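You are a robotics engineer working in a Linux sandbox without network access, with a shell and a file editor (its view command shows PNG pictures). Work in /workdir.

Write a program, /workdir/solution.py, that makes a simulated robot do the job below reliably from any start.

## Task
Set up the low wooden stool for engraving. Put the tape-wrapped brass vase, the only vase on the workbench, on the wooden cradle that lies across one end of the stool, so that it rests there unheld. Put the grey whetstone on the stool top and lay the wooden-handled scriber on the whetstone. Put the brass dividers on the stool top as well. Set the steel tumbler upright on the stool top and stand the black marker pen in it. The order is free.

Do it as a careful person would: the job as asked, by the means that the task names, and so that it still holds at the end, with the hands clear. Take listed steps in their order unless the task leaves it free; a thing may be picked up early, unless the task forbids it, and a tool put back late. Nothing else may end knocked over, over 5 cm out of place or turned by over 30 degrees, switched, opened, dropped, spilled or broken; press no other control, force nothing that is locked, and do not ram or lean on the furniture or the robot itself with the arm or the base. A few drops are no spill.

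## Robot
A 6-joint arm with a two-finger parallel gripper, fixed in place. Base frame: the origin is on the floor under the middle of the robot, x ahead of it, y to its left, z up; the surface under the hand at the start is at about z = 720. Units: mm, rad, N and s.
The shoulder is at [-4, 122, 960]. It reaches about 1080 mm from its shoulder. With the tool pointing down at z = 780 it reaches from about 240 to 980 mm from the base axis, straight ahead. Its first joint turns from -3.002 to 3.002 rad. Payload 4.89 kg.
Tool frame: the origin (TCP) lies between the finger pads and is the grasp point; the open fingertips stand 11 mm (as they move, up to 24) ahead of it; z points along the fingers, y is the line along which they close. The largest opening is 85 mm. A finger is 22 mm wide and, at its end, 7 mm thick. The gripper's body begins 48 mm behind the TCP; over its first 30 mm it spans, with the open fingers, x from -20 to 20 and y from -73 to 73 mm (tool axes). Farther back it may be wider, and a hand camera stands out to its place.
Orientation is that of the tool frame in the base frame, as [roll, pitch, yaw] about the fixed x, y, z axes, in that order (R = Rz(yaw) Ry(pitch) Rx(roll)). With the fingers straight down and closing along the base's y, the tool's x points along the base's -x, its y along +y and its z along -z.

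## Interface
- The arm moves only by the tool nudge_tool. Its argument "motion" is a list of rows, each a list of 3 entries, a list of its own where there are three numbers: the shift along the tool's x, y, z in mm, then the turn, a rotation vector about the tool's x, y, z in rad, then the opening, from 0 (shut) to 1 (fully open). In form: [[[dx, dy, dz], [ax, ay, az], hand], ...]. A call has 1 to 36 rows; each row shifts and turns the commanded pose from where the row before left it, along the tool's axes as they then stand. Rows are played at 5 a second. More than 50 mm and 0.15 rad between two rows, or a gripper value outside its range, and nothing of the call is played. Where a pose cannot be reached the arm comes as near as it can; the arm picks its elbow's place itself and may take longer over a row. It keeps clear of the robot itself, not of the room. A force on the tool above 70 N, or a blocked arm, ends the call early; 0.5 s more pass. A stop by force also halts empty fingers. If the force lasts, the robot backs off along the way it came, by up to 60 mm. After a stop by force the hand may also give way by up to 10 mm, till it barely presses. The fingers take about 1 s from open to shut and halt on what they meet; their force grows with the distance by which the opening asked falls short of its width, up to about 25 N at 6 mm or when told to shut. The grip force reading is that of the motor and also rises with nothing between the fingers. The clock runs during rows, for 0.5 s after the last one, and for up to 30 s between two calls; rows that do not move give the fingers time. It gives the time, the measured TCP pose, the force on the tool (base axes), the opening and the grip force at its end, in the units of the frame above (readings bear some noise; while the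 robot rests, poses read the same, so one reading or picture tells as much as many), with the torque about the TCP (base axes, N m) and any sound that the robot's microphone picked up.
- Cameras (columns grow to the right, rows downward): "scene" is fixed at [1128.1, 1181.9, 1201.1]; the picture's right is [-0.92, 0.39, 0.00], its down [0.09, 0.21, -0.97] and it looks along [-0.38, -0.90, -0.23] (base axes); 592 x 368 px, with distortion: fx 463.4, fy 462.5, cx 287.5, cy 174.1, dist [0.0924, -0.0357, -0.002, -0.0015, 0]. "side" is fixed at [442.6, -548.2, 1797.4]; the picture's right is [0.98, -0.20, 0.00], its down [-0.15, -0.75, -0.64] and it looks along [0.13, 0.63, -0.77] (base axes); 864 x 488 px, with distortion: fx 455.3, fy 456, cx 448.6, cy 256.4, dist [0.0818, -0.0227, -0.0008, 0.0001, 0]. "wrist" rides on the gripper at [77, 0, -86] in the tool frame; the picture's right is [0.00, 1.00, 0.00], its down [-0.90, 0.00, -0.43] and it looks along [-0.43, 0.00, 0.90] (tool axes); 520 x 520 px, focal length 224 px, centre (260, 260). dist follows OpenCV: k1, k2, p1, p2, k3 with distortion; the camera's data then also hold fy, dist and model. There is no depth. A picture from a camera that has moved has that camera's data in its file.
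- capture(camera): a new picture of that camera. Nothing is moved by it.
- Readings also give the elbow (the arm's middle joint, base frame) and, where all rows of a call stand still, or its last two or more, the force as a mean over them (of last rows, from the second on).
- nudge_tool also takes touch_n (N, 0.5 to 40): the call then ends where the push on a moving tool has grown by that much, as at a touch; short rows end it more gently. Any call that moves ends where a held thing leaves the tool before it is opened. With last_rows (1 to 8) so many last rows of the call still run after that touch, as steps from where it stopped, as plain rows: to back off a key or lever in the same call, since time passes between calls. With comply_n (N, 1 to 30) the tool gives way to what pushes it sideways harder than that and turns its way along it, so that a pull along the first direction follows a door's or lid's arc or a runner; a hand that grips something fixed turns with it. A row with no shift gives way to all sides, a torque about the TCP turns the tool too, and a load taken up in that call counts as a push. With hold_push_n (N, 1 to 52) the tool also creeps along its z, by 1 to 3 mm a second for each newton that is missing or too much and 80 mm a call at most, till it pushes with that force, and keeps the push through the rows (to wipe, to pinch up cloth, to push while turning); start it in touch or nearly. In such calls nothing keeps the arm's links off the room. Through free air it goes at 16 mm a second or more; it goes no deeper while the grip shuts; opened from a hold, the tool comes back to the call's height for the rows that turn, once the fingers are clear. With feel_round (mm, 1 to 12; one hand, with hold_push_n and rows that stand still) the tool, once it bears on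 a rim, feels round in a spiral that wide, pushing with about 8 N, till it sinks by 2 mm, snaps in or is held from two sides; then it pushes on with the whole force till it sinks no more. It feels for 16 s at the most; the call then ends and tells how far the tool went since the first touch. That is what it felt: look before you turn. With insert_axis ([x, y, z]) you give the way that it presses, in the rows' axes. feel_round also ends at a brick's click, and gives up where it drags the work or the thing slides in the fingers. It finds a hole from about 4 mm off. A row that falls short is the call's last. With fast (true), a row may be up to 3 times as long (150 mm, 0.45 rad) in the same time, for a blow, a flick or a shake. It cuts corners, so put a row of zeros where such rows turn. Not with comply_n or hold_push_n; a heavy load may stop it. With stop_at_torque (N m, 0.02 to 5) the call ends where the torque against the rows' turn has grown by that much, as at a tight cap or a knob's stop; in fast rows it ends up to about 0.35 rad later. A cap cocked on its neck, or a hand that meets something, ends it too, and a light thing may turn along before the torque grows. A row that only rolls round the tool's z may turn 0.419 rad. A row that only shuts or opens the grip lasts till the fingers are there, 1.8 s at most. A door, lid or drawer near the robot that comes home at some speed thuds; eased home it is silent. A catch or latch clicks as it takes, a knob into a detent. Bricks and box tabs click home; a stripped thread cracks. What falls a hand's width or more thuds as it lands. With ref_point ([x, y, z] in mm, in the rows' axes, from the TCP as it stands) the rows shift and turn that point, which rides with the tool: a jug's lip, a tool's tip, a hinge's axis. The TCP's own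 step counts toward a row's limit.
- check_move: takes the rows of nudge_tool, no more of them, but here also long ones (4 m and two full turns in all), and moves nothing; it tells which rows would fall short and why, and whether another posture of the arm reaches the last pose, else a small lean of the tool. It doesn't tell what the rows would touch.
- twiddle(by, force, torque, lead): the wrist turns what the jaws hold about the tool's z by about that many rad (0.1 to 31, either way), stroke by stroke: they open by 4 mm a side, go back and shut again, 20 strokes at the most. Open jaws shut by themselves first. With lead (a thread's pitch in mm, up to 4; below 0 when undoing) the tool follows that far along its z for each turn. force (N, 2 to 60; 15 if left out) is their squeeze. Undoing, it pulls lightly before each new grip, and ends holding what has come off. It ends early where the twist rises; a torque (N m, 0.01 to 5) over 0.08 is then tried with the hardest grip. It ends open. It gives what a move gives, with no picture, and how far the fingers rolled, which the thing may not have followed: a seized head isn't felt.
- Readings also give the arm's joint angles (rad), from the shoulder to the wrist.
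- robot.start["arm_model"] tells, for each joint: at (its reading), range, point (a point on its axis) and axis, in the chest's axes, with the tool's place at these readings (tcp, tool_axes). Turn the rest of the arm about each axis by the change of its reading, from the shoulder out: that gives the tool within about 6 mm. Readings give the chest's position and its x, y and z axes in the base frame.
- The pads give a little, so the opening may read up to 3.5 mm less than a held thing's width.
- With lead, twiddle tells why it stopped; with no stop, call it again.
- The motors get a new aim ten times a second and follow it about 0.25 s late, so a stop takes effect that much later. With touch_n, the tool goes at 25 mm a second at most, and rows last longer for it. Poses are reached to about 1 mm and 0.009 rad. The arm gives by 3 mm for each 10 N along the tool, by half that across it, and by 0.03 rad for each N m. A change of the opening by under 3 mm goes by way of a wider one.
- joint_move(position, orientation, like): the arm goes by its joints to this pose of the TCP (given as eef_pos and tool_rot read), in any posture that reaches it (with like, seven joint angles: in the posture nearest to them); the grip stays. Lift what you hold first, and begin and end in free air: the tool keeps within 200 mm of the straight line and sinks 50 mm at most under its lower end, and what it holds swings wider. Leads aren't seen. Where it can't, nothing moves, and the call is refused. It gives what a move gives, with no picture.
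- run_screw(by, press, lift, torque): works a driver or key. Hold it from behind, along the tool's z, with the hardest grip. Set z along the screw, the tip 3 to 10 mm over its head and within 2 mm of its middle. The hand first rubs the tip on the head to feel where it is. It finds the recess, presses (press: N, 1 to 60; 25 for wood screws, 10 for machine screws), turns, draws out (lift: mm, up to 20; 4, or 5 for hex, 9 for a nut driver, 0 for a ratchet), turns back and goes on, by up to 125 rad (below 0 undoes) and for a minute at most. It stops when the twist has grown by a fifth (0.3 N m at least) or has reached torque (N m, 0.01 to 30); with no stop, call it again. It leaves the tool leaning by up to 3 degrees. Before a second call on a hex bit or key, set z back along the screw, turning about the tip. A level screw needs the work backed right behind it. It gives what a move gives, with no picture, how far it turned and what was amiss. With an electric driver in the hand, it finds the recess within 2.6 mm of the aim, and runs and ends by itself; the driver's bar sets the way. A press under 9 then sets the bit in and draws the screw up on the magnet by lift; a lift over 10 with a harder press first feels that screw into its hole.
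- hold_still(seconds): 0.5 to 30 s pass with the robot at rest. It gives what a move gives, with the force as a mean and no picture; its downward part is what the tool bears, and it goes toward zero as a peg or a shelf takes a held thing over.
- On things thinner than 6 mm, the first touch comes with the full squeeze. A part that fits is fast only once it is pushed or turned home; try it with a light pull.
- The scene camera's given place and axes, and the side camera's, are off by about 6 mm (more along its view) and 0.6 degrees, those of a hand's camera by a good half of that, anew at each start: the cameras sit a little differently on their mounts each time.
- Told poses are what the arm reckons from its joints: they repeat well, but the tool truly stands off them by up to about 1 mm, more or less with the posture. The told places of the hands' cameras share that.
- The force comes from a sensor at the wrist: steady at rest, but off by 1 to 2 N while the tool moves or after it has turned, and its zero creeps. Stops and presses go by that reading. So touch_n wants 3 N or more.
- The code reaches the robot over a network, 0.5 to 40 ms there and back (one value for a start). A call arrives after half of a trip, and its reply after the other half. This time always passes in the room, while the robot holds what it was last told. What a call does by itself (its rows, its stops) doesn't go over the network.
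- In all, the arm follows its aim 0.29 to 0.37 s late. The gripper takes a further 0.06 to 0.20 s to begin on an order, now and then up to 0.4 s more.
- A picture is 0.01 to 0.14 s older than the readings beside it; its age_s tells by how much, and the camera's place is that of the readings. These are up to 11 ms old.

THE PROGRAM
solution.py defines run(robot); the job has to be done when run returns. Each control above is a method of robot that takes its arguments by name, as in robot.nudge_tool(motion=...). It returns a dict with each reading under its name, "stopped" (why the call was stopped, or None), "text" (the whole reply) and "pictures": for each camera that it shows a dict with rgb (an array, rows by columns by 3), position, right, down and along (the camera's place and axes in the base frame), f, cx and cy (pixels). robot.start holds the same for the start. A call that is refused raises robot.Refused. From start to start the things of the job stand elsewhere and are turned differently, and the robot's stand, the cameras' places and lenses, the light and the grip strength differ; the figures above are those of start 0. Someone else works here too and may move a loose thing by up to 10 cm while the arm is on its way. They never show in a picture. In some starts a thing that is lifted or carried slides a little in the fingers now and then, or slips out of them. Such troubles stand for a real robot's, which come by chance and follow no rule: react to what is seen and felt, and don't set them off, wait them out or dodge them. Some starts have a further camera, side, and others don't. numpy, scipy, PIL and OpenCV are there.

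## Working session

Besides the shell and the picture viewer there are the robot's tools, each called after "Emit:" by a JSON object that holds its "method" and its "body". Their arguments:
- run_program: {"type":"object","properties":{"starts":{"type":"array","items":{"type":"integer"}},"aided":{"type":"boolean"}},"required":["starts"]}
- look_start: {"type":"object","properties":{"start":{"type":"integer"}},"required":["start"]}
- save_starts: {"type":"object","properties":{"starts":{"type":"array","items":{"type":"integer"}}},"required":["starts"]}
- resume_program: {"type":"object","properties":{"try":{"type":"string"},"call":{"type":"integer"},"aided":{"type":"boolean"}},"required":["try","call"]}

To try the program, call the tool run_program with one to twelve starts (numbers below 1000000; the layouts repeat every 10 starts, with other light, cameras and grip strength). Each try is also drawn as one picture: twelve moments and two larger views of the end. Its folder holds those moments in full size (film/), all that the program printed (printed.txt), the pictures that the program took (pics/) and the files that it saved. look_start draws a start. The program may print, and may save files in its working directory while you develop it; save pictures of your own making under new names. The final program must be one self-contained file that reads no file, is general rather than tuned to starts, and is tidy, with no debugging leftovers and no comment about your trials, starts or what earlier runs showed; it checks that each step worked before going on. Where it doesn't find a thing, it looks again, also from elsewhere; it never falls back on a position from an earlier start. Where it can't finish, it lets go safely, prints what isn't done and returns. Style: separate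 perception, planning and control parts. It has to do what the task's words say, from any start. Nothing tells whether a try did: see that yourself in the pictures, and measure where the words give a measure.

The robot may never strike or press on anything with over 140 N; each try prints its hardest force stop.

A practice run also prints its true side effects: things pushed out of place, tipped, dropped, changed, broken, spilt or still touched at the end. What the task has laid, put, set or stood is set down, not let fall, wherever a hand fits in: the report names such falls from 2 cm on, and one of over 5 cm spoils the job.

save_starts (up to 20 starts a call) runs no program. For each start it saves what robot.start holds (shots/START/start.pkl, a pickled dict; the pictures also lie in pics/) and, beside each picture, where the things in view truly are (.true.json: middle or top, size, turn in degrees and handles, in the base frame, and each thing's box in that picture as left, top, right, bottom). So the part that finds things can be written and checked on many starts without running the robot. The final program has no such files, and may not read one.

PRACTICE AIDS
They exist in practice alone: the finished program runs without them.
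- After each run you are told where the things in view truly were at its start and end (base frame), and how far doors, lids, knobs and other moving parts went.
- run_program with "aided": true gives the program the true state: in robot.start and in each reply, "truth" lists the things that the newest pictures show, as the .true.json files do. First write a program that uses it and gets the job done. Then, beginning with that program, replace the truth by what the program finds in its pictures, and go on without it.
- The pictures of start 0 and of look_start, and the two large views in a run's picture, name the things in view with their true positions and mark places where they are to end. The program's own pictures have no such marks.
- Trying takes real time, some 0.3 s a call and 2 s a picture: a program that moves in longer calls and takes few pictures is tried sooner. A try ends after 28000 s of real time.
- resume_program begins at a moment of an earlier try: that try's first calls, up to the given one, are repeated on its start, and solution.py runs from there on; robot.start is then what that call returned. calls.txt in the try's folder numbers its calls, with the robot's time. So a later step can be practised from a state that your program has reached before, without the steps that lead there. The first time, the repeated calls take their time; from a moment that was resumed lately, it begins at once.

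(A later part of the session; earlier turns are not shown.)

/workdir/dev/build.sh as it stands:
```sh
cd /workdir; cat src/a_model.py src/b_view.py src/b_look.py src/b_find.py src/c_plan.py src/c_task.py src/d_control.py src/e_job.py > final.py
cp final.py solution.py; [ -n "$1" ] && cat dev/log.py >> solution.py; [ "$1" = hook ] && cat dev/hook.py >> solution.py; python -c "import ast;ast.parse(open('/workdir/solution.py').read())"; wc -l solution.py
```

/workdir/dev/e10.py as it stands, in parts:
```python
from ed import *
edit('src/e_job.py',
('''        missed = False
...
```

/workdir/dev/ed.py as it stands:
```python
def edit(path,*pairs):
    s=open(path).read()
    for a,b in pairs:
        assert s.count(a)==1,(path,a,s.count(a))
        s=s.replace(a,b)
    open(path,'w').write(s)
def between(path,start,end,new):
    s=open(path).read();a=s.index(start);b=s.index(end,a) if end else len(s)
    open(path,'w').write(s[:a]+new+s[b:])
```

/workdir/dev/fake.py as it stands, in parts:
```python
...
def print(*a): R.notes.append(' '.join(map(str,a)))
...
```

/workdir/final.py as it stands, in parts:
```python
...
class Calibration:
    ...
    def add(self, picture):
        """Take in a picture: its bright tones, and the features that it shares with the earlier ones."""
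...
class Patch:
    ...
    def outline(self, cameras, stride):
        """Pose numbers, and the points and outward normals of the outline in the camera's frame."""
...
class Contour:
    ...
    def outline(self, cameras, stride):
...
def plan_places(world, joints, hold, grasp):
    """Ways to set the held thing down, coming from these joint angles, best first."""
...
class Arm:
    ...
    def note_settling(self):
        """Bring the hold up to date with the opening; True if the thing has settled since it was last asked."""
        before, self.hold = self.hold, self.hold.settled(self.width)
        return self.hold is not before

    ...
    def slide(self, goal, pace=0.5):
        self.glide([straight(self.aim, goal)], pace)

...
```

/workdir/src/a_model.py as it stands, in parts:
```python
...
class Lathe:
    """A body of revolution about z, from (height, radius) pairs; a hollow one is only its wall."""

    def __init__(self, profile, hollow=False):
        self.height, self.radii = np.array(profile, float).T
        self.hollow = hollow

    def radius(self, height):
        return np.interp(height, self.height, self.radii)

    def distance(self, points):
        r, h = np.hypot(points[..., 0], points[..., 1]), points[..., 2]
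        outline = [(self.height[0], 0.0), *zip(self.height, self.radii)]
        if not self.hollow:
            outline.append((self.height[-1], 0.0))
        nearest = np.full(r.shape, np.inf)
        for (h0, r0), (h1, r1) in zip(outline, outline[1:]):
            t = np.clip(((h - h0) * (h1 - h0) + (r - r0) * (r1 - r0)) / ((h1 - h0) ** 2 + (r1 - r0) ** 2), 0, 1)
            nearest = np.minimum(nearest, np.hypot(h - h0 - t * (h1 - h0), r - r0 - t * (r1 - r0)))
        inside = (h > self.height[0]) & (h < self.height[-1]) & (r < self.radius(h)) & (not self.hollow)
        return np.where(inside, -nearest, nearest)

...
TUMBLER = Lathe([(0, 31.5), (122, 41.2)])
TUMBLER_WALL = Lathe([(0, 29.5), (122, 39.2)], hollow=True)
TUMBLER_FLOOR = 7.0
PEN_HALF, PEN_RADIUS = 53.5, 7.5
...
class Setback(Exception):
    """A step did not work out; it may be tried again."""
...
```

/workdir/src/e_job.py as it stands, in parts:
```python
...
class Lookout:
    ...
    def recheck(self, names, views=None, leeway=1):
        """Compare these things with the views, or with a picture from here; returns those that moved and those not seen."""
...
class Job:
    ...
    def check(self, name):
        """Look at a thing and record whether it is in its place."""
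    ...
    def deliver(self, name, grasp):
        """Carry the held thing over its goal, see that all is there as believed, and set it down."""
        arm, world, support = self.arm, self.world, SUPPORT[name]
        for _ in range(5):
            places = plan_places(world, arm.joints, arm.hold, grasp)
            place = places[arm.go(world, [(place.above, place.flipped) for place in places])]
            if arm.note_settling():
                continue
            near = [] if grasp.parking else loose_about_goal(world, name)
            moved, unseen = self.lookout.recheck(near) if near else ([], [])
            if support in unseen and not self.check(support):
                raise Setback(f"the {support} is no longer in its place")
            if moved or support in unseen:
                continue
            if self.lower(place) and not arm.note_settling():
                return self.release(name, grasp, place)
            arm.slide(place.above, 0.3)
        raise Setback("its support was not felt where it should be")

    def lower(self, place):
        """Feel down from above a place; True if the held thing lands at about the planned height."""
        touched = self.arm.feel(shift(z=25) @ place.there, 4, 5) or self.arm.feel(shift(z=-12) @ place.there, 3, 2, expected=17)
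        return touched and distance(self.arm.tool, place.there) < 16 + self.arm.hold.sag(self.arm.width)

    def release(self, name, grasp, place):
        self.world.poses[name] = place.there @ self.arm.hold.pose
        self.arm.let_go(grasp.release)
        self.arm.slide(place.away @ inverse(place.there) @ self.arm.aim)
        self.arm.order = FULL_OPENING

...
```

Emit:
{"method": "run_program", "body": {"starts": [44,42], "aided": true}}

```text
start 44: the program ran to its end; ended at 81 s after 33 calls; force stops 0; side effects: none; picture: runs/030_start44/film.png
truly, at the start (base frame, mm): tape-wrapped brass vase middle [459.0, -156.0, 856.0], turned 114.0 degrees; wooden vase cradle middle [999.0, 208.0, 994.0], turned 90.0 degrees; whetstone middle [340.0, 458.0, 732.0], turned 103.0 degrees; stool top top [760.0, 196.0, 975.0], turned 90.0 degrees; engraving scriber middle [853.0, 262.0, 980.0], turned -170.0 degrees; brass dividers middle [366.0, 127.0, 724.0], turned -18.0 degrees; steel tumbler middle [705.0, 586.0, 781.0], turned -157.0 degrees; marker pen middle [419.0, 473.0, 728.0], turned -180.0 degrees
truly, at the end (base frame, mm): tape-wrapped brass vase middle [459.0, -156.0, 856.0], turned 114.0 degrees; wooden vase cradle middle [999.0, 208.0, 994.0], turned 90.0 degrees; whetstone middle [350.0, 394.0, 732.0], turned 102.0 degrees; stool top top [760.0, 196.0, 975.0], turned 90.0 degrees; engraving scriber middle [853.0, 262.0, 980.0], turned -170.0 degrees; brass dividers middle [366.0, 127.0, 724.0], turned -18.0 degrees; steel tumbler middle [705.0, 586.0, 781.0], turned -157.0 degrees; marker pen middle [419.0, 473.0, 728.0], turned -180.0 degrees; marker cap middle [419.0, 434.0, 728.0], turned 180.0 degrees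; dividers leg middle [332.0, 133.0, 724.0], turned to 0.0 degrees (shut 0.0, open 70.0)
truly, parts that move: dividers leg turns from 0 (shut) to 70 (open) degrees: 0 at the start, 0 to 0 on the way, 0 at the end; sliding cradle bar slides from 0 (shut) to 35 (open) mm: -0 at the start, -0 to -0 on the way, -0 at the end
the fingers did not close on it properly
Not done: the whetstone is not on the stool; the scriber is not on the whetstone

start 42: the program ran to its end; ended at 219 s after 95 calls; force stops 0; side effects: none; picture: runs/030_start42/film.png
truly, at the start (base frame, mm): tape-wrapped brass vase middle [377.0, 13.0, 856.0], turned 61.0 degrees; wooden vase cradle middle [807.0, 606.0, 994.0], turned 135.0 degrees; whetstone middle [110.0, 445.0, 732.0], turned 95.0 degrees; stool top top [646.0, 428.0, 975.0], turned 135.0 degrees; engraving scriber middle [666.0, 541.0, 980.0], turned -125.0 degrees; brass dividers middle [413.0, 232.0, 726.0], turned 100.0 degrees; steel tumbler middle [80.0, 709.0, 781.0], turned 118.0 degrees; marker pen middle [209.0, 383.0, 728.0], turned -135.0 degrees
truly, at the end (base frame, mm): tape-wrapped brass vase middle [377.0, 13.0, 856.0], turned 61.0 degrees; wooden vase cradle middle [807.0, 606.0, 994.0], turned 135.0 degrees; whetstone middle [561.0, 420.0, 987.0], turned 134.0 degrees; stool top top [646.0, 428.0, 975.0], turned 135.0 degrees; engraving scriber middle [558.0, 420.0, 1005.0], turned -136.0 degrees; brass dividers middle [413.0, 232.0, 726.0], turned 100.0 degrees; steel tumbler middle [80.0, 709.0, 781.0], turned 118.0 degrees; marker pen middle [209.0, 383.0, 728.0], turned -135.0 degrees; low work stool middle [696.0, 478.0, 853.0], turned 135.0 degrees; grey cord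 middle [836.0, 494.0, 993.0]; sliding cradle bar middle [829.0, 624.0, 994.0], slid to 0.0 (shut 0.0, open 35.0); neck end cradle nut middle [779.0, 702.0, 994.0], turned to 0.0 degrees (shut 0.0, open 10080.0); foot end cradle nut middle [908.0, 573.0, 994.0], turned to 0.0 degrees (shut 0.0, open 10080.0)
truly, parts that move: dividers leg turns from 0 (shut) to 70 (open) degrees: 0 at the start, 0 to 0 on the way, 0 at the end; sliding cradle bar slides from 0 (shut) to 35 (open) mm: -0 at the start, -0 to -0 on the way, 0 at the end; neck end cradle nut turns from 0 (shut) to 10080 (open) degrees: 0 at the start, 0 to 0 on the way, 0 at the end; foot end cradle nut turns from 0 (shut) to 10080 (open) degrees: 0 at the start, 0 to 0 on the way, 0 at the end
scriber: the fingers did not close on it properly
The stool is set up.
```

```bash
cd /workdir && for s in 44 42; do sed -n '15,36p' runs/030_start$s/out.txt | cut -c1-170; echo; done
```

```text
    grip 82 -> 81.9 at [338.5 460.8 758.8]
>>> the fingers did not close on it properly
>>> Not done: the whetstone is not on the stool; the scriber is not on the whetstone
end real 224 t 80.7 {'stool': array([824. , 196.4, 975. ]), 'cradle': array([ 975.6,  204.9, 1013. ]), 'vase': array([ 457.4, -154.4,  856. ]), 'tumbler': array([702. , 5

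    go 0 [117.3 456.1 795.8] z [-0.6 -0.8 -0.1]  t88 24s
    feel True off [ 0.   0.2 46. ] F [0.0, 0.2, -2.8] w 52.0
    grip 55 -> 55.6 at [117.4 456.4 782.9]
== whetstone try 1 t99 real 263
      !! truth moved whetstone [110. 445. 732.] [ 56. 362. 732.] tilt 0
    find whetstone pic15 n2 r325 score 0.54 [ 55.9 365.3 732.5] up 1.0 err [-0.1  3.3  0.5] tilt 0 1s
    find whetstone pic17 n2 r168 score 0.61 [ 55.6 360.7 732.5] up 1.0 err [-0.4 -1.3  0.5] tilt 0 1s
    go 0 [ 54.7 365.6 808.1] z [ 0.  -0.3 -1. ]  t121 9s
    track whetstone pic18 n1 near 0.55 far 0.55 [ 53.8 361.5 732.5] up 1.0 err [-2.2 -0.5  0.5] tilt 0
    grasp cost 6.0 open 82 z [ 0.  -0.3 -1. ] q [ 1.3  0.2  2.3  2.3  1.7 -0.4] 13s
    feel False off [-0.  -0.6 -0.8] F [-0.8, 0.1, 0.7] w 82.4
    grip 0 -> 52.0 at [ 54.7 365.3 746.8]
    go 0 [ 563.4  424.5 1046.8] z [-0.2 -0.2 -1. ]  t136 15s
    in hand off [-1.7  0.   0.5] tilt 0 w 52.0
    track scriber pic19 n1 near 0.00 far 0.11 None
    feel False off [-0.4  0.2 -0.5] F [-0.2, -0.6, -2.5] w 52.0
    feel True off [-0.3 -0.2 11.9] F [-0.3, 1.1, -3.3] w 52.0
    grip 67 -> 67.6 at [ 562.4  423.4 1001.7]
    find whetstone pic21 n2 r168 score 0.80 [558.8 421.9 987.5] up 1.0 err [-2.2  1.9  0.5] tilt 0 1s
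== scriber try 1 t149 real 365
    find scriber pic23 n2 r168 score 0.64 [666.4 542.9 981. ] up 1.0 err [0.4 1.9 1. ] tilt 2 2s
    go 0 [ 674.2  554.8 1060.2] z [ 0. -0. -1.]  t165 12s
```

```bash
cd /workdir && bash dev/build.sh log && awk 'length>130{print FILENAME": "FNR": "length}' src/*.py; python - <<'EOF'
import re,ast
s=open('final.py').read();t=ast.parse(s)
names=set()
for n in ast.walk(t):
    if isinstance(n,(ast.FunctionDef,ast.ClassDef)): names.add(n.name)
    if isinstance(n,ast.Assign):
        for x in n.targets:
            for y in ast.walk(x):
                if isinstance(y,ast.Name): names.add(y.id)
                if isinstance(y,ast.Attribute): names.add(y.attr)
print([n for n in names if len(re.findall(r'\b'+n+r'\b',s))<2])
EOF
python -m pyflakes final.py 2>&1 | head
```

```text
1799 solution.py
src/b_find.py: 29: 134
src/b_find.py: 57: 132
src/b_find.py: 60: 134
src/b_find.py: 63: 133
src/b_find.py: 73: 138
src/b_find.py: 159: 131
src/b_find.py: 191: 136
src/b_view.py: 114: 133
src/c_plan.py: 75: 136
src/c_task.py: 208: 131
['__post_init__', 'TUMBLER_WALL']
python3.13: No module named pyflakes
```

Emit:
{"method": "run_program", "body": {"starts": [45,46,47,48,49,50,51,52], "aided": true}}

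```text
start 45: the program ran to its end; ended at 399 s after 155 calls; force stops 0; side effects: none; picture: runs/031_start45/film.png
truly, at the start (base frame, mm): tape-wrapped brass vase middle [270.0, 268.0, 856.0], turned 148.0 degrees; wooden vase cradle middle [949.0, 207.0, 994.0], turned 90.0 degrees; whetstone middle [384.0, 594.0, 732.0], turned -95.0 degrees; stool top top [710.0, 196.0, 975.0], turned 90.0 degrees; engraving scriber middle [803.0, 262.0, 980.0], turned -170.0 degrees; brass dividers middle [394.0, 281.0, 724.0], turned 87.0 degrees; steel tumbler middle [596.0, 648.0, 781.0], turned 0.0 degrees; marker pen middle [369.0, 473.0, 728.0], turned 180.0 degrees
truly, at the end (base frame, mm): tape-wrapped brass vase middle [937.0, 208.0, 1149.0], turned 58.0 degrees; wooden vase cradle middle [949.0, 207.0, 994.0], turned 90.0 degrees; whetstone middle [641.0, 246.0, 987.0], turned -90.0 degrees; stool top top [710.0, 196.0, 975.0], turned 90.0 degrees; engraving scriber middle [639.0, 245.0, 1005.0], turned 179.0 degrees; brass dividers middle [695.0, 124.0, 979.0], turned 0.0 degrees; steel tumbler middle [763.0, 208.0, 1036.0], turned -20.0 degrees; marker pen middle [775.0, 202.0, 1025.0], turned -24.0 degrees; marker cap middle [786.0, 201.0, 1063.0], turned -24.0 degrees; dividers leg middle [661.0, 120.0, 979.0], turned to 0.0 degrees (shut 0.0, open 70.0); grey cord middle [890.0, 108.0, 993.0]; low work stool middle [780.0, 196.0, 853.0], turned 90.0 degrees; sliding cradle bar middle [978.0, 205.0, 994.0], slid to 0.1 (shut 0.0, open 35.0); foot end cradle nut middle [997.0, 113.0, 994.0], turned to -0.0 degrees (shut 0.0, open 10080.0); neck end cradle nut middle [998.0, 296.0, 994.0], turned to 0.0 degrees (shut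 0.0, open 10080.0)
truly, parts that move: dividers leg turns from 0 (shut) to 70 (open) degrees: 0 at the start, 0 to 0 on the way, 0 at the end; foot end cradle nut turns from 0 (shut) to 10080 (open) degrees: 0 at the start, 0 to 0 on the way, -0 at the end; sliding cradle bar slides from 0 (shut) to 35 (open) mm: -0 at the start, -0 to 0.1 on the way, 0.1 at the end; neck end cradle nut turns from 0 (shut) to 10080 (open) degrees: 0 at the start, 0 to 0 on the way, 0 at the end
The stool is set up.

start 46: the program ran to its end; ended at 393 s after 155 calls; force stops 0; side effects: none; picture: runs/031_start46/film.png
truly, at the start (base frame, mm): tape-wrapped brass vase middle [438.0, -137.0, 856.0], turned 174.0 degrees; wooden vase cradle middle [999.0, -142.0, 994.0], turned 90.0 degrees; whetstone middle [442.0, -5.0, 732.0], turned -41.0 degrees; stool top top [760.0, -154.0, 975.0], turned 90.0 degrees; engraving scriber middle [853.0, -88.0, 980.0], turned -170.0 degrees; brass dividers middle [416.0, -349.0, 724.0], turned -76.0 degrees; steel tumbler middle [674.0, 450.0, 781.0], turned 94.0 degrees; marker pen middle [419.0, 123.0, 728.0], turned -180.0 degrees
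truly, at the end (base frame, mm): tape-wrapped brass vase middle [978.0, -143.0, 1149.0], turned 65.0 degrees; wooden vase cradle middle [999.0, -142.0, 994.0], turned 90.0 degrees; whetstone middle [691.0, -102.0, 987.0], turned -90.0 degrees; stool top top [760.0, -154.0, 975.0], turned 90.0 degrees; engraving scriber middle [688.0, -101.0, 1005.0], turned -180.0 degrees; brass dividers middle [746.0, -224.0, 979.0], turned 1.0 degrees; steel tumbler middle [814.0, -137.0, 1036.0], turned 57.0 degrees; marker pen middle [825.0, -144.0, 1025.0], turned -43.0 degrees; marker cap middle [834.0, -149.0, 1063.0], turned -43.0 degrees; dividers leg middle [712.0, -228.0, 979.0], turned to 0.0 degrees (shut 0.0, open 70.0); low work stool middle [831.0, -154.0, 853.0], turned 90.0 degrees; grey cord middle [941.0, -241.0, 993.0]; sliding cradle bar middle [1028.0, -144.0, 994.0], slid to 0.1 (shut 0.0, open 35.0); neck end cradle nut middle [1048.0, -54.0, 994.0], turned to 0.0 degrees (shut 0.0, open 10080.0); foot end cradle nut middle [1048.0, -237.0, 994.0], turned to -0.0 degrees (shut 0.0, open 10080.0)
truly, parts that move: dividers leg turns from 0 (shut) to 70 (open) degrees: 0 at the start, 0 to 0 on the way, 0 at the end; sliding cradle bar slides from 0 (shut) to 35 (open) mm: -0 at the start, -0 to 0.1 on the way, 0.1 at the end; neck end cradle nut turns from 0 (shut) to 10080 (open) degrees: 0 at the start, 0 to 0 on the way, 0 at the end; foot end cradle nut turns from 0 (shut) to 10080 (open) degrees: 0 at the start, 0 to 0 on the way, -0 at the end; kitchen scale tare button slides from 0 (shut) to 2 (open) mm: -0 at the start, -0 to -0 on the way, -0 at the end
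The stool is set up.

start 47: the program ran to its end; ended at 399 s after 155 calls; force stops 0; side effects: none; picture: runs/031_start47/film.png
truly, at the start (base frame, mm): tape-wrapped brass vase middle [314.0, 85.0, 857.0], turned 88.0 degrees; wooden vase cradle middle [949.0, 208.0, 994.0], turned 90.0 degrees; whetstone middle [337.0, 325.0, 732.0], turned 65.0 degrees; stool top top [710.0, 196.0, 975.0], turned 90.0 degrees; engraving scriber middle [803.0, 262.0, 980.0], turned -170.0 degrees; brass dividers middle [289.0, 210.0, 724.0], turned -171.0 degrees; steel tumbler middle [615.0, 662.0, 781.0], turned -149.0 degrees; marker pen middle [369.0, 473.0, 728.0], turned -180.0 degrees
truly, at the end (base frame, mm): tape-wrapped brass vase middle [929.0, 206.0, 1149.0], turned -3.0 degrees; wooden vase cradle middle [949.0, 208.0, 994.0], turned 90.0 degrees; whetstone middle [640.0, 245.0, 987.0], turned 90.0 degrees; stool top top [710.0, 196.0, 975.0], turned 90.0 degrees; engraving scriber middle [638.0, 245.0, 1005.0], turned -180.0 degrees; brass dividers middle [696.0, 123.0, 979.0], turned 179.0 degrees; steel tumbler middle [763.0, 207.0, 1036.0], turned -171.0 degrees; marker pen middle [778.0, 205.0, 1026.0], turned -24.0 degrees; marker cap middle [787.0, 201.0, 1064.0], turned -24.0 degrees; dividers leg middle [730.0, 127.0, 979.0], turned to 0.0 degrees (shut 0.0, open 70.0); grey cord middle [890.0, 109.0, 993.0]; low work stool middle [780.0, 196.0, 853.0], turned 90.0 degrees; sliding cradle bar middle [977.0, 206.0, 994.0], slid to 0.0 (shut 0.0, open 35.0)
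truly, parts that move: dividers leg turns from 0 (shut) to 70 (open) degrees: 0 at the start, 0 to 0 on the way, 0 at the end; sliding cradle bar slides from 0 (shut) to 35 (open) mm: -0 at the start, -0 to -0 on the way, 0 at the end
The stool is set up.

start 48: the program ran to its end; ended at 461 s after 186 calls; force stops 0; side effects: none; picture: runs/031_start48/film.png
truly, at the start (base frame, mm): tape-wrapped brass vase middle [452.0, 11.0, 856.0], turned 45.0 degrees; wooden vase cradle middle [999.0, 257.0, 994.0], turned 90.0 degrees; whetstone middle [380.0, 261.0, 732.0], turned -166.0 degrees; stool top top [760.0, 246.0, 975.0], turned 90.0 degrees; engraving scriber middle [853.0, 312.0, 980.0], turned -170.0 degrees; brass dividers middle [270.0, 221.0, 724.0], turned 115.0 degrees; steel tumbler middle [455.0, 687.0, 781.0], turned 38.0 degrees; marker pen middle [419.0, 523.0, 728.0], turned -180.0 degrees
truly, at the end (base frame, mm): tape-wrapped brass vase middle [983.0, 253.0, 1149.0], turned -55.0 degrees; wooden vase cradle middle [999.0, 257.0, 994.0], turned 90.0 degrees; whetstone middle [691.0, 294.0, 987.0], turned 90.0 degrees; stool top top [760.0, 246.0, 975.0], turned 90.0 degrees; engraving scriber middle [689.0, 294.0, 1005.0], turned -180.0 degrees; brass dividers middle [748.0, 172.0, 979.0], turned -180.0 degrees; steel tumbler middle [814.0, 258.0, 1036.0], turned -1.0 degrees; marker pen middle [823.0, 254.0, 1025.0], turned -24.0 degrees; marker cap middle [836.0, 252.0, 1062.0], turned -24.0 degrees; dividers leg middle [782.0, 176.0, 979.0], turned to 0.0 degrees (shut 0.0, open 70.0); low work stool middle [830.0, 246.0, 853.0], turned 90.0 degrees; grey cord middle [940.0, 158.0, 993.0]; sliding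 cradle bar middle [1028.0, 255.0, 994.0], slid to 0.0 (shut 0.0, open 35.0)
truly, parts that move: dividers leg turns from 0 (shut) to 70 (open) degrees: 0 at the start, 0 to 0 on the way, 0 at the end; sliding cradle bar slides from 0 (shut) to 35 (open) mm: -0 at the start, -0 to -0 on the way, 0 at the end
whetstone: it slipped out of the fingers
whetstone: it slipped out of the fingers
The stool is set up.

start 49: the program ran to its end; ended at 391 s after 157 calls; force stops 0; side effects: none; picture: runs/031_start49/film.png
truly, at the start (base frame, mm): tape-wrapped brass vase middle [344.0, -118.0, 856.0], turned 64.0 degrees; wooden vase cradle middle [949.0, 208.0, 994.0], turned 90.0 degrees; whetstone middle [269.0, 232.0, 732.0], turned 97.0 degrees; stool top top [710.0, 196.0, 975.0], turned 90.0 degrees; engraving scriber middle [803.0, 262.0, 980.0], turned -170.0 degrees; brass dividers middle [233.0, 391.0, 724.0], turned -67.0 degrees; steel tumbler middle [437.0, 792.0, 781.0], turned -123.0 degrees; marker pen middle [369.0, 473.0, 728.0], turned -180.0 degrees
truly, at the end (base frame, mm): tape-wrapped brass vase middle [925.0, 205.0, 1149.0], turned -35.0 degrees; wooden vase cradle middle [949.0, 208.0, 994.0], turned 90.0 degrees; whetstone middle [640.0, 244.0, 987.0], turned 90.0 degrees; stool top top [710.0, 196.0, 975.0], turned 90.0 degrees; engraving scriber middle [638.0, 245.0, 1005.0], turned 180.0 degrees; brass dividers middle [695.0, 123.0, 979.0], turned 179.0 degrees; steel tumbler middle [764.0, 210.0, 1036.0], turned 179.0 degrees; marker pen middle [775.0, 208.0, 1025.0], turned -15.0 degrees; marker cap middle [785.0, 203.0, 1063.0], turned -15.0 degrees; dividers leg middle [730.0, 127.0, 979.0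], turned to 0.0 degrees (shut 0.0, open 70.0); grey cord middle [890.0, 109.0, 993.0]; low work stool middle [780.0, 196.0, 853.0], turned 90.0 degrees; sliding cradle bar middle [977.0, 206.0, 994.0], slid to 0.0 (shut 0.0, open 35.0)
truly, parts that move: dividers leg turns from 0 (shut) to 70 (open) degrees: 0 at the start, 0 to 0 on the way, 0 at the end; sliding cradle bar slides from 0 (shut) to 35 (open) mm: -0 at the start, -0 to -0 on the way, 0 at the end
The stool is set up.

start 50: the program ran to its end; ended at 377 s after 154 calls; force stops 0; side effects: none; picture: runs/031_start50/film.png
truly, at the start (base frame, mm): tape-wrapped brass vase middle [374.0, -169.0, 856.0], turned -136.0 degrees; wooden vase cradle middle [999.0, 158.0, 994.0], turned 90.0 degrees; whetstone middle [404.0, 274.0, 732.0], turned 59.0 degrees; stool top top [760.0, 146.0, 975.0], turned 90.0 degrees; engraving scriber middle [853.0, 212.0, 980.0], turned -170.0 degrees; brass dividers middle [401.0, 105.0, 724.0], turned -16.0 degrees; steel tumbler middle [772.0, 630.0, 781.0], turned -57.0 degrees; marker pen middle [419.0, 423.0, 728.0], turned -180.0 degrees
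truly, at the end (base frame, mm): tape-wrapped brass vase middle [981.0, 158.0, 1149.0], turned 114.0 degrees; wooden vase cradle middle [999.0, 158.0, 994.0], turned 90.0 degrees; whetstone middle [687.0, 197.0, 987.0], turned 90.0 degrees; stool top top [760.0, 146.0, 975.0], turned 90.0 degrees; engraving scriber middle [685.0, 196.0, 1005.0], turned -180.0 degrees; brass dividers middle [742.0, 75.0, 979.0], turned 0.0 degrees; steel tumbler middle [811.0, 161.0, 1036.0], turned -77.0 degrees; marker pen middle [821.0, 159.0, 1025.0], turned -23.0 degrees; marker cap middle [833.0, 156.0, 1062.0], turned -23.0 degrees; dividers leg middle [707.0, 70.0, 979.0], turned to 0.0 degrees (shut 0.0, open 70.0); low work stool middle [830.0, 146.0, 853.0], turned 90.0 degrees; grey cord middle [940.0, 59.0, 993.0]; sliding cradle bar middle [1027.0, 156.0, 994.0], slid to 0.1 (shut 0.0, open 35.0); neck end cradle nut middle [1048.0, 246.0, 994.0], turned to 0.0 degrees (shut 0.0, open 10080.0); foot end cradle nut middle [1047.0, 63.0, 994.0], turned to 0.0 degrees (shut 0.0, open 10080.0)
truly, parts that move: dividers leg turns from 0 (shut) to 70 (open) degrees: 0 at the start, 0 to 0 on the way, 0 at the end; foot end cradle nut turns from 0 (shut) to 10080 (open) degrees: 0 at the start, 0 to 0 on the way, 0 at the end; sliding cradle bar slides from 0 (shut) to 35 (open) mm: -0 at the start, -0 to 0.1 on the way, 0.1 at the end; neck end cradle nut turns from 0 (shut) to 10080 (open) degrees: 0 at the start, 0 to 0 on the way, 0 at the end; cycle key turns from -40 (shut) to 40 (open) degrees: 0 at the start, 0 to 0 on the way, 0 at the end; tiny key turns from -40 (shut) to 40 (open) degrees: -0 at the start, -0 to -0 on the way, -0 at the end
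The stool is set up.

start 51: the program ran to its end; ended at 655 s after 274 calls; force stops 0; side effects: none; picture: runs/031_start51/film.png
truly, at the start (base frame, mm): tape-wrapped brass vase middle [417.0, 120.0, 856.0], turned -22.0 degrees; wooden vase cradle middle [949.0, 208.0, 994.0], turned 90.0 degrees; whetstone middle [402.0, 364.0, 732.0], turned -93.0 degrees; stool top top [710.0, 196.0, 975.0], turned 90.0 degrees; engraving scriber middle [803.0, 262.0, 980.0], turned -170.0 degrees; brass dividers middle [276.0, 237.0, 724.0], turned 3.0 degrees; steel tumbler middle [543.0, 864.0, 781.0], turned -92.0 degrees; marker pen middle [369.0, 473.0, 728.0], turned -180.0 degrees
truly, at the end (base frame, mm): tape-wrapped brass vase middle [926.0, 205.0, 1149.0], turned -92.0 degrees; wooden vase cradle middle [949.0, 208.0, 994.0], turned 90.0 degrees; whetstone middle [641.0, 247.0, 987.0], turned -91.0 degrees; stool top top [710.0, 196.0, 975.0], turned 90.0 degrees; engraving scriber middle [645.0, 246.0, 1005.0], turned 179.0 degrees; brass dividers middle [693.0, 124.0, 979.0], turned 0.0 degrees; steel tumbler middle [792.0, 210.0, 1036.0], turned -132.0 degrees; marker pen middle [802.0, 211.0, 1025.0], turned -154.0 degrees; marker cap middle [815.0, 209.0, 1062.0], turned -154.0 degrees; dividers leg middle [658.0, 120.0, 979.0], turned to 0.0 degrees (shut 0.0, open 70.0); grey cord middle [890.0, 109.0, 993.0]; low work stool middle [780.0, 196.0, 853.0], turned 90.0 degrees; sliding cradle bar middle [977.0, 206.0, 994.0], slid to 0.0 (shut 0.0, open 35.0)
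truly, parts that move: sliding cradle bar slides from 0 (shut) to 35 (open) mm: -0 at the start, -0 to -0 on the way, 0 at the end; dividers leg turns from 0 (shut) to 70 (open) degrees: 0 at the start, 0 to 0 on the way, 0 at the end; kitchen scale tare button slides from 0 (shut) to 2 (open) mm: -0 at the start, -0 to -0 on the way, -0 at the end
whetstone: it slipped out of the fingers
scriber: its support was not felt where it should be
pen: it slipped out of the fingers
pen: it slipped out of the fingers
The stool is set up.

start 52: the program ran to its end; ended at 377 s after 156 calls; force stops 0; side effects: none; picture: runs/031_start52/film.png
truly, at the start (base frame, mm): tape-wrapped brass vase middle [377.0, 13.0, 856.0], turned 61.0 degrees; wooden vase cradle middle [807.0, 606.0, 994.0], turned 135.0 degrees; whetstone middle [110.0, 445.0, 732.0], turned 95.0 degrees; stool top top [646.0, 428.0, 975.0], turned 135.0 degrees; engraving scriber middle [666.0, 541.0, 980.0], turned -125.0 degrees; brass dividers middle [413.0, 232.0, 726.0], turned 100.0 degrees; steel tumbler middle [80.0, 709.0, 781.0], turned 118.0 degrees; marker pen middle [209.0, 383.0, 728.0], turned -135.0 degrees
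truly, at the end (base frame, mm): tape-wrapped brass vase middle [790.0, 593.0, 1149.0], turned -73.0 degrees; wooden vase cradle middle [807.0, 606.0, 994.0], turned 135.0 degrees; whetstone middle [560.0, 416.0, 987.0], turned 135.0 degrees; stool top top [646.0, 428.0, 975.0], turned 135.0 degrees; engraving scriber middle [557.0, 416.0, 1005.0], turned -135.0 degrees; brass dividers middle [685.0, 367.0, 979.0], turned 44.0 degrees; steel tumbler middle [670.0, 478.0, 1036.0], turned 66.0 degrees; marker pen middle [678.0, 485.0, 1025.0], turned 18.0 degrees; marker cap middle [689.0, 492.0, 1062.0], turned 18.0 degrees; dividers leg middle [663.0, 340.0, 979.0], turned to 0.0 degrees (shut 0.0, open 70.0); grey cord middle [836.0, 494.0, 993.0]; low work stool middle [696.0, 478.0, 853.0], turned 135.0 degrees; sliding cradle bar middle [829.0, 624.0, 994.0], slid to 0.0 (shut 0.0, open 35.0)
truly, parts that move: dividers leg turns from 0 (shut) to 70 (open) degrees: 0 at the start, 0 to 0 on the way, 0 at the end; sliding cradle bar slides from 0 (shut) to 35 (open) mm: -0 at the start, -0 to -0 on the way, 0 at the end; kitchen scale tare button slides from 0 (shut) to 2 (open) mm: -0 at the start, -0 to -0 on the way, -0 at the end
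The stool is set up.
```

```bash
cd /workdir && grep -H "BAD\|STOP" runs/031*/out.txt | cut -c6-170; sed -n '/== scriber try 1/,/== dividers/p' runs/031_start51/out.txt | cut -c1-150; sed -n '/== tumbler try 1/,$p' runs/031_start51/out.txt | cut -c1-150 | grep -v "feel False" | head -50
```

```text
== scriber try 1 t205 real 747
    find scriber pic30 n2 r168 score 0.57 [803.6 262.4 981. ] up 1.0 err [0.6 0.4 1. ] tilt 2 1s
    track scriber pic31 n1 near 0.59 far 0.59 [804.6 263.  981. ] up 1.0 err [1.6 1.  1. ] tilt 2
    grasp cost 0.0 open 38 z [-0.  0. -1.] q [0.2 0.8 0.7 1.5 1.6 0. ] 7s
    feel True off [ 0.7 -0.2 10.7] F [-0.4, 0.7, 0.6] w 38.4
    grip 0 -> 12.0 at [817.9 264.6 998.8]
    go 0 [ 654.2  247.5 1069. ] z [-0.  0. -1.]  t232 4s
    in hand off [ 0.7 -0.1  1.3] tilt 2 w 12.0
    track whetstone pic32 n1 near 0.35 far 0.35 None
    go 0 [ 659.9  246.8 1139. ] z [ 0.1  0.  -1. ]  t234 3s
    in hand off [0.8 0.2 1.2] tilt 6 w 12.0
    go 0 [ 629.8  264.2 1138.2] z [-0.   0.1 -1. ]  t241 10s
    in hand off [-0.8  0.6  1.5] tilt 6 w 12.0
    find whetstone pic34 n2 r168 score 0.55 [639.3 246.9 987.5] up 1.0 err [-1.7 -0.1  0.5] tilt 0 1s
    go 0 [ 653.3  246.9 1070. ] z [ 0.  0. -1.]  t248 10s
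    in hand off [-1.1  0.2  1.2] tilt 2 w 12.0
    track whetstone pic35 n1 near 0.34 far 0.34 None
    go 0 [ 660.2  246.6 1139.3] z [ 0.1 -0.  -1. ]  t250 3s
    in hand off [-1.   0.9  1.6] tilt 6 w 12.0
    go 0 [ 628.8  265.2 1138.5] z [-0.   0.1 -1. ]  t256 9s
    in hand off [ 1.1 -2.4  1.8] tilt 6 w 12.0
    find whetstone pic37 n2 r168 score 0.56 [639.3 246.9 987.5] up 1.0 err [-1.7 -0.1  0.5] tilt 0 1s
    go 0 [ 654.3  246.8 1069.4] z [ 0.  0. -1.]  t263 10s
    in hand off [-4.1  1.2  1.6] tilt 2 w 11.6
    track whetstone pic38 n1 near 0.35 far 0.35 None
    go 0 [ 659.6  246.4 1139. ] z [ 0.1 -0.  -1. ]  t265 3s
    in hand off [-3.6  0.6  1.2] tilt 6 w 11.6
    go 0 [ 629.   264.9 1138.3] z [-0.   0.1 -1. ]  t272 9s
    in hand off [ 2.3 -3.7  0.5] tilt 6 w 11.6
    find whetstone pic40 n2 r168 score 0.56 [639.7 246.9 987.5] up 1.0 err [-1.3 -0.1  0.5] tilt 0 1s
    go 0 [ 654.5  246.1 1069.6] z [ 0.  0. -1.]  t279 12s
    in hand off [-3.9  0.5  0.8] tilt 2 w 11.6
    track whetstone pic41 n1 near 0.34 far 0.34 None
    go 0 [ 659.5  247.4 1139.1] z [ 0.1  0.  -1. ]  t281 3s
    in hand off [-3.7  0.8  1.4] tilt 6 w 11.6
    go 0 [ 630.3  264.5 1138.8] z [-0.   0.1 -1. ]  t288 9s
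    in hand off [ 1.6 -3.1  1.1] tilt 6 w 11.6
    find whetstone pic43 n2 r168 score 0.52 [638.9 246.7 987.5] up 1.0 err [-2.1 -0.3  0.5] tilt 0 1s
    go 0 [ 653.   246.6 1068.4] z [ 0.  0. -1.]  t295 10s
    in hand off [-3.4  1.   1.6] tilt 2 w 11.6
    track whetstone pic44 n1 near 0.35 far 0.35 None
    go 0 [ 659.   246.8 1139.3] z [ 0.1 -0.  -1. ]  t297 3s
    in hand off [-4.2  1.1  1.6] tilt 6 w 11.6
    go 0 [ 628.6  264.5 1138.5] z [-0.   0.1 -1. ]  t303 9s
    in hand off [ 1.9 -3.2  0.8] tilt 6 w 11.6
    find whetstone pic46 n2 r168 score 0.48 [638.2 246.9 987.5] up 1.0 err [-2.8 -0.1  0.5] tilt 0 1s
    go 0 [ 818.4  264.6 1094.1] z [ 0.  0. -1.]  t310 10s
    feel False off [0.4 0.1 0.1] F [-0.1, 0.3, -0.2] w 11.6
    feel False off [-0.2  0.  -0.3] F [0.3, -0.3, -0.2] w 11.6
    feel True off [-0.3  0.3 12.2] F [0.2, -0.3, 0.2] w 11.6
    grip 27 -> 27.2 at [817.8 264.9 999. ]
>>> scriber: its support was not felt where it should be
    feel False off [ 0.   0.  -0.1] F [-0.3, 0.2, -0.1] w 85.2
== scriber try 2 t324 real 949
      !! truth moved scriber [ 633.  256. 1119.] [807. 263. 980.] tilt 2
    find scriber pic48 n2 r168 score 0.60 [808.5 263.6 981. ] up 1.0 err [1.5 0.6 1. ] tilt 2 1s
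    track scriber pic49 n1 near 0.55 far 0.55 [808.6 263.6 981. ] up 1.0 err [1.6 0.6 1. ] tilt 2
    grasp cost 6.0 open 38 z [ 0.3  0.  -1. ] q [ 0.2  0.6  1.1  1.9  1.6 -0. ] 4s
    feel True off [ 0.1 -0.6 10.8] F [-0.3, 0.2, 0.8] w 38.4
    grip 0 -> 12.0 at [ 816.   264.6 1000.9]
    go 0 [ 645.5  247.3 1070.6] z [ 0.3 -0.  -1. ]  t347 4s
    in hand off [1.9 0.8 0.7] tilt 2 w 12.0
    track whetstone pic50 n1 near 0.34 far 0.34 None
    go 0 [ 658.2  246.9 1138.4] z [ 0.1 -0.  -1. ]  t350 3s
    in hand off [2.1 1.1 0.2] tilt 9 w 12.0
    go 0 [ 627.6  264.7 1139. ] z [-0.   0.1 -1. ]  t356 9s
    in hand off [-1.2  1.9  0.8] tilt 9 w 12.0
    find whetstone pic52 n2 r168 score 0.56 [639.6 246.9 987.5] up 1.0 err [-1.4 -0.1  0.5] tilt 0 1s
    go 0 [ 647.8  247.  1070.7] z [ 0.3 -0.  -1. ]  t363 10s
    in hand off [2.2 0.4 0.8] tilt 2 w 12.0
    track whetstone pic53 n1 near 0.36 far 0.35 None
    go 0 [ 659.7  247.  1138.8] z [ 0.1 -0.  -1. ]  t366 3s
    in hand off [1.6 0.4 0.6] tilt 9 w 12.0
    go 0 [ 629.4  264.5 1138.2] z [-0.   0.1 -1. ]  t372 10s
    in hand off [-1.4  1.7  1. ] tilt 9 w 12.0
    find whetstone pic55 n2 r168 score 0.55 [639.8 246.9 987.5] up 1.0 err [-1.2 -0.1  0.5] tilt 0 1s
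    go 0 [ 647.3  246.4 1071.3] z [ 0.3 -0.  -1. ]  t380 11s
    in hand off [0.7 0.6 0.4] tilt 2 w 12.0
    track whetstone pic56 n1 near 0.35 far 0.35 None
    go 0 [ 660.2  246.8 1138.6] z [ 0.1  0.  -1. ]  t382 3s
    in hand off [1.1 0.3 1.4] tilt 9 w 12.0
    go 0 [ 629.9  265.  1138.4] z [-0.   0.1 -1. ]  t389 10s
    in hand off [ 1.1 -0.9  1.3] tilt 10 w 12.0
    find whetstone pic58 n2 r168 score 0.58 [639.8 246.4 987.5] up 1.0 err [-1.2 -0.6  0.5] tilt 0 1s
    go 0 [ 646.7  245.1 1071.2] z [ 0.3 -0.  -1. ]  t396 13s
    in hand off [-4.8  0.5  0.3] tilt 1 w 11.6
    track whetstone pic59 n1 near 0.35 far 0.35 None
    go 0 [ 660.8  247.3 1138.6] z [ 0.1 -0.  -1. ]  t399 4s
    in hand off [-5.3  0.6  1.4] tilt 10 w 11.6
    go 0 [ 628.8  263.4 1138.6] z [-0.   0.1 -1. ]  t405 11s
    in hand off [ 3.1 -5.3  2.4] tilt 11 w 11.6
    find whetstone pic61 n2 r168 score 0.56 [639.8 246.8 987.5] up 1.0 err [-1.2 -0.2  0.5] tilt 0 1s
    go 0 [ 648.4  245.9 1071.4] z [ 0.3 -0.  -1. ]  t412 13s
    in hand off [-6.2  0.3  1.5] tilt 0 w 11.6
    track whetstone pic62 n1 near 0.36 far 0.36 [636.6 246.8 987.5] up 1.0 err [-4.4 -0.2  0.5] tilt 0
    feel False off [-0.3  0.4 -0.6] F [-1.1, 0.4, -0.4] w 11.6
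    feel True off [-0.5  0.3 12.7] F [0.7, 0.3, 0.6] w 11.6
    grip 27 -> 26.8 at [ 646.8  246.6 1026.6]
    find scriber pic64 n2 r168 score 0.55 [ 646.7  246.8 1006. ] up 1.0 err [1.7 0.8 1. ] tilt 2 0s
== dividers try 1 t427 real 1125
== tumbler try 1 t475 real 1201
    find tumbler pic72 n2 r168 score 0.63 [540.6 864.4 781. ] up 1.0 err [-2.4  0.4  0. ] tilt 0 1s
    go 0 [499.  791.6 785.5] z [ 0.5  0.8 -0.3] flip t496 13s
    track tumbler pic73 n1 near 0.57 far 0.57 [542.5 863.5 781. ] up 1.0 err [-0.5 -0.5  0. ] tilt 0
    grasp cost 0 open 85.0 z [ 0.5  0.8 -0.3] q [ 0.9  1.   1.2  0.4 -1.4 -0. ] 16s
    grip 0 -> 67.2 at [541.3 864.6 761.7]
    go 0 [ 791.2  209.  1083.9] z [ 0.9  0.3 -0.3] flip t514 17s
    in hand off [-1.5 -0.7  0.2] tilt 0 w 67.2
    track whetstone pic74 n1 near 0.00 far 0.02 None
    track scriber pic74 n1 near 0.00 far 0.00 None
    track dividers pic74 n1 near 0.00 far 0.03 None
    feel True off [ 0.3 -0.5 12.1] F [0.3, 0.2, 0.3] w 67.2
    grip 85.0 -> 85.2 at [ 791.6  209.1 1016.8]
    go 0 [ 780.4  153.  1175.6] z [ 0.   0.2 -1. ]  t534 11s
    find tumbler pic76 n2 r168 score 0.43 [ 791.2  211.  1036. ] up 1.0 err [-0.8  1.   0. ] tilt 0 3s
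== pen try 1 t538 real 1294
    find pen pic78 n2 r168 score 0.57 [367.1 468.5 727.5] up 1.0 err [-1.9 -4.5 -0.5] tilt 89 1s
    track pen pic79 n1 near 0.59 far 0.59 [367.8 469.  727.5] up 1.0 err [-1.2 -4.  -0.5] tilt 89
    grasp cost 2.8000000000000003 open 42 z [ 0.   0.6 -0.8] q [0.4 0.4 2.4 3.2 1.  2.1] 8s
    feel True off [ 0.6  0.2 11.8] F [-0.7, 0.2, 1.6] w 42.4
    grip 0 -> 17.6 at [366.4 416.9 746.8]
    play raised it slipped out of the fingers [365.9 416.6 791.9] w 0.0
>>> pen: it slipped out of the fingers
== pen try 2 t567 real 1332
      !! truth moved pen [369. 473. 728.] [375. 467. 728.] tilt 89
    find pen pic81 n2 r325 score 0.60 [372.6 462.6 730. ] up 1.0 err [-2.4 -4.4  2. ] tilt 89 2s
    find pen pic83 n2 r168 score 0.54 [373.9 458.8 727.5] up 1.0 err [-1.1 -8.2 -0.5] tilt 89 1s
    track pen pic84 n1 near 0.68 far 0.68 [374.3 464.2 727.5] up 1.0 err [-0.7 -2.8 -0.5] tilt 89
    grasp cost 0.0 open 42 z [-0.1  0.7 -0.7] q [0.3 0.5 2.4 3.  0.8 1.7] 8s
    feel True off [-0.3  0.3 11.7] F [0.8, -0.7, 1.6] w 42.4
    grip 0 -> 17.6 at [382.7 405.7 745.6]
    play raised it slipped out of the fingers [382.7 405.8 790.6] w 0.0
>>> pen: it slipped out of the fingers
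== pen try 3 t598 real 1373
    find pen pic86 n2 r325 score 0.59 [372.9 463.  727.5] up 1.0 err [-2.1 -4.  -0.5] tilt 89 1s
    find pen pic88 n2 r168 score 0.56 [374.3 459.4 727.5] up 1.0 err [-0.7 -7.6 -0.5] tilt 89 1s
    track pen pic89 n1 near 0.67 far 0.67 [374.2 464.3 727.5] up 1.0 err [-0.8 -2.7 -0.5] tilt 89
    grasp cost 0.0 open 42 z [-0.1  0.7 -0.7] q [0.3 0.5 2.4 3.  0.8 1.7] 8s
    feel True off [ 0.8 -0.2 11.9] F [0.1, 0.0, 0.6] w 42.4
    grip 0 -> 17.6 at [382.5 405.6 745.6]
    go 0 [ 786.4  212.1 1228.1] z [ 0.6  0.  -0.8]  t635 19s
    in hand off [ 1.8 -1.8  7.6] tilt 8 w 17.6
    track tumbler pic90 n1 near 0.38 far 0.38 [ 791.2  211.  1036. ] up 1.0 err [-0.8  1.   0. ] tilt 0
    feel True off [-0.5 -0.2  8.3] F [0.1, 0.1, 1.4] w 17.6
    grip 32 -> 32.4 at [ 784.7  210.7 1089.8]
    track vase pic92 n2 near 0.38 far 0.38 [ 924.7  205.6 1149. ] up 1.0 err [-1.3  0.6  0. ] tilt 0
    track whetstone pic92 n2 near 0.57 far 0.57 [639.2 246.6 987.5] up 1.0 err [-1.8 -0.4  0.5] tilt 0
    track scriber pic92 n2 near 0.53 far 0.53 [ 646.8  246.8 1006. ] up 1.0 err [1.8 0.8 1. ] tilt 2
    track dividers pic92 n2 near 0.54 far 0.54 [692.9 124.8 981.5] up 1.0 err [-0.1  0.8  2.5] tilt 0
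    track tumbler pic92 n2 near 0.42 far 0.42 [ 790.8  210.4 1036. ] up 1.0 err [-1.2  0.4  0. ] tilt 0
```

```bash
cd /workdir && cat > dev/e11.py <<'EOF'
from ed import *
edit('src/e_job.py',
('''        for _ in range(5):
            places = plan_places(''','''        confirmed = False  # whether a closer look has shown the support in its place
        for count in range(5):
            places = plan_places('''),
('''            moved, unseen = self.lookout.recheck(near) if near else ([], [])
            if support in unseen and not self.check(support):
                raise Setback(f"the {support} is no longer in its place")
            if moved or support in unseen:
                continue
            if self.lower(place) and not arm.note_settling():
                return self.release(name, grasp, place)
            arm.slide(place.above, 0.3)
''','''            moved, unseen = self.lookout.recheck(near, leeway=1 + count / 3) if near else ([], [])
            if support in unseen and not confirmed:
                confirmed = self.check(support)
                if not confirmed:
                    raise Setback(f"the {support} is no longer in its place")
            elif not moved:
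                if self.lower(place) and not arm.note_settling():
                    return self.release(name, grasp, place)
                arm.slide(place.above, 0.3)
                confirmed = False
'''))
edit('src/a_model.py',('TUMBLER_WALL = Lathe([(0, 29.5), (122, 39.2)], hollow=True)\n',''),
('''    """A body of revolution about z, from (height, radius) pairs; a hollow one is only its wall."""

    def __init__(self, profile, hollow=False):
        self.height, self.radii = np.array(profile, float).T
        self.hollow = hollow
''','''    """A body of revolution about z, from (height, radius) pairs."""

    def __init__(self, profile):
        self.height, self.radii = np.array(profile, float).T
'''),
('''        outline = [(self.height[0], 0.0), *zip(self.height, self.radii)]
        if not self.hollow:
            outline.append((self.height[-1], 0.0))
''','''        outline = [(self.height[0], 0.0), *zip(self.height, self.radii), (self.height[-1], 0.0)]
'''),
(' & (r < self.radius(h)) & (not self.hollow)',' & (r < self.radius(h))'))
EOF
PYTHONPATH=dev python dev/e11.py; python -m black --version; python -m ruff --version; awk 'length>120{n++}END{print n}' src/*.py
```

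```text
60
python3.13: No module named black
python3.13: No module named ruff
```

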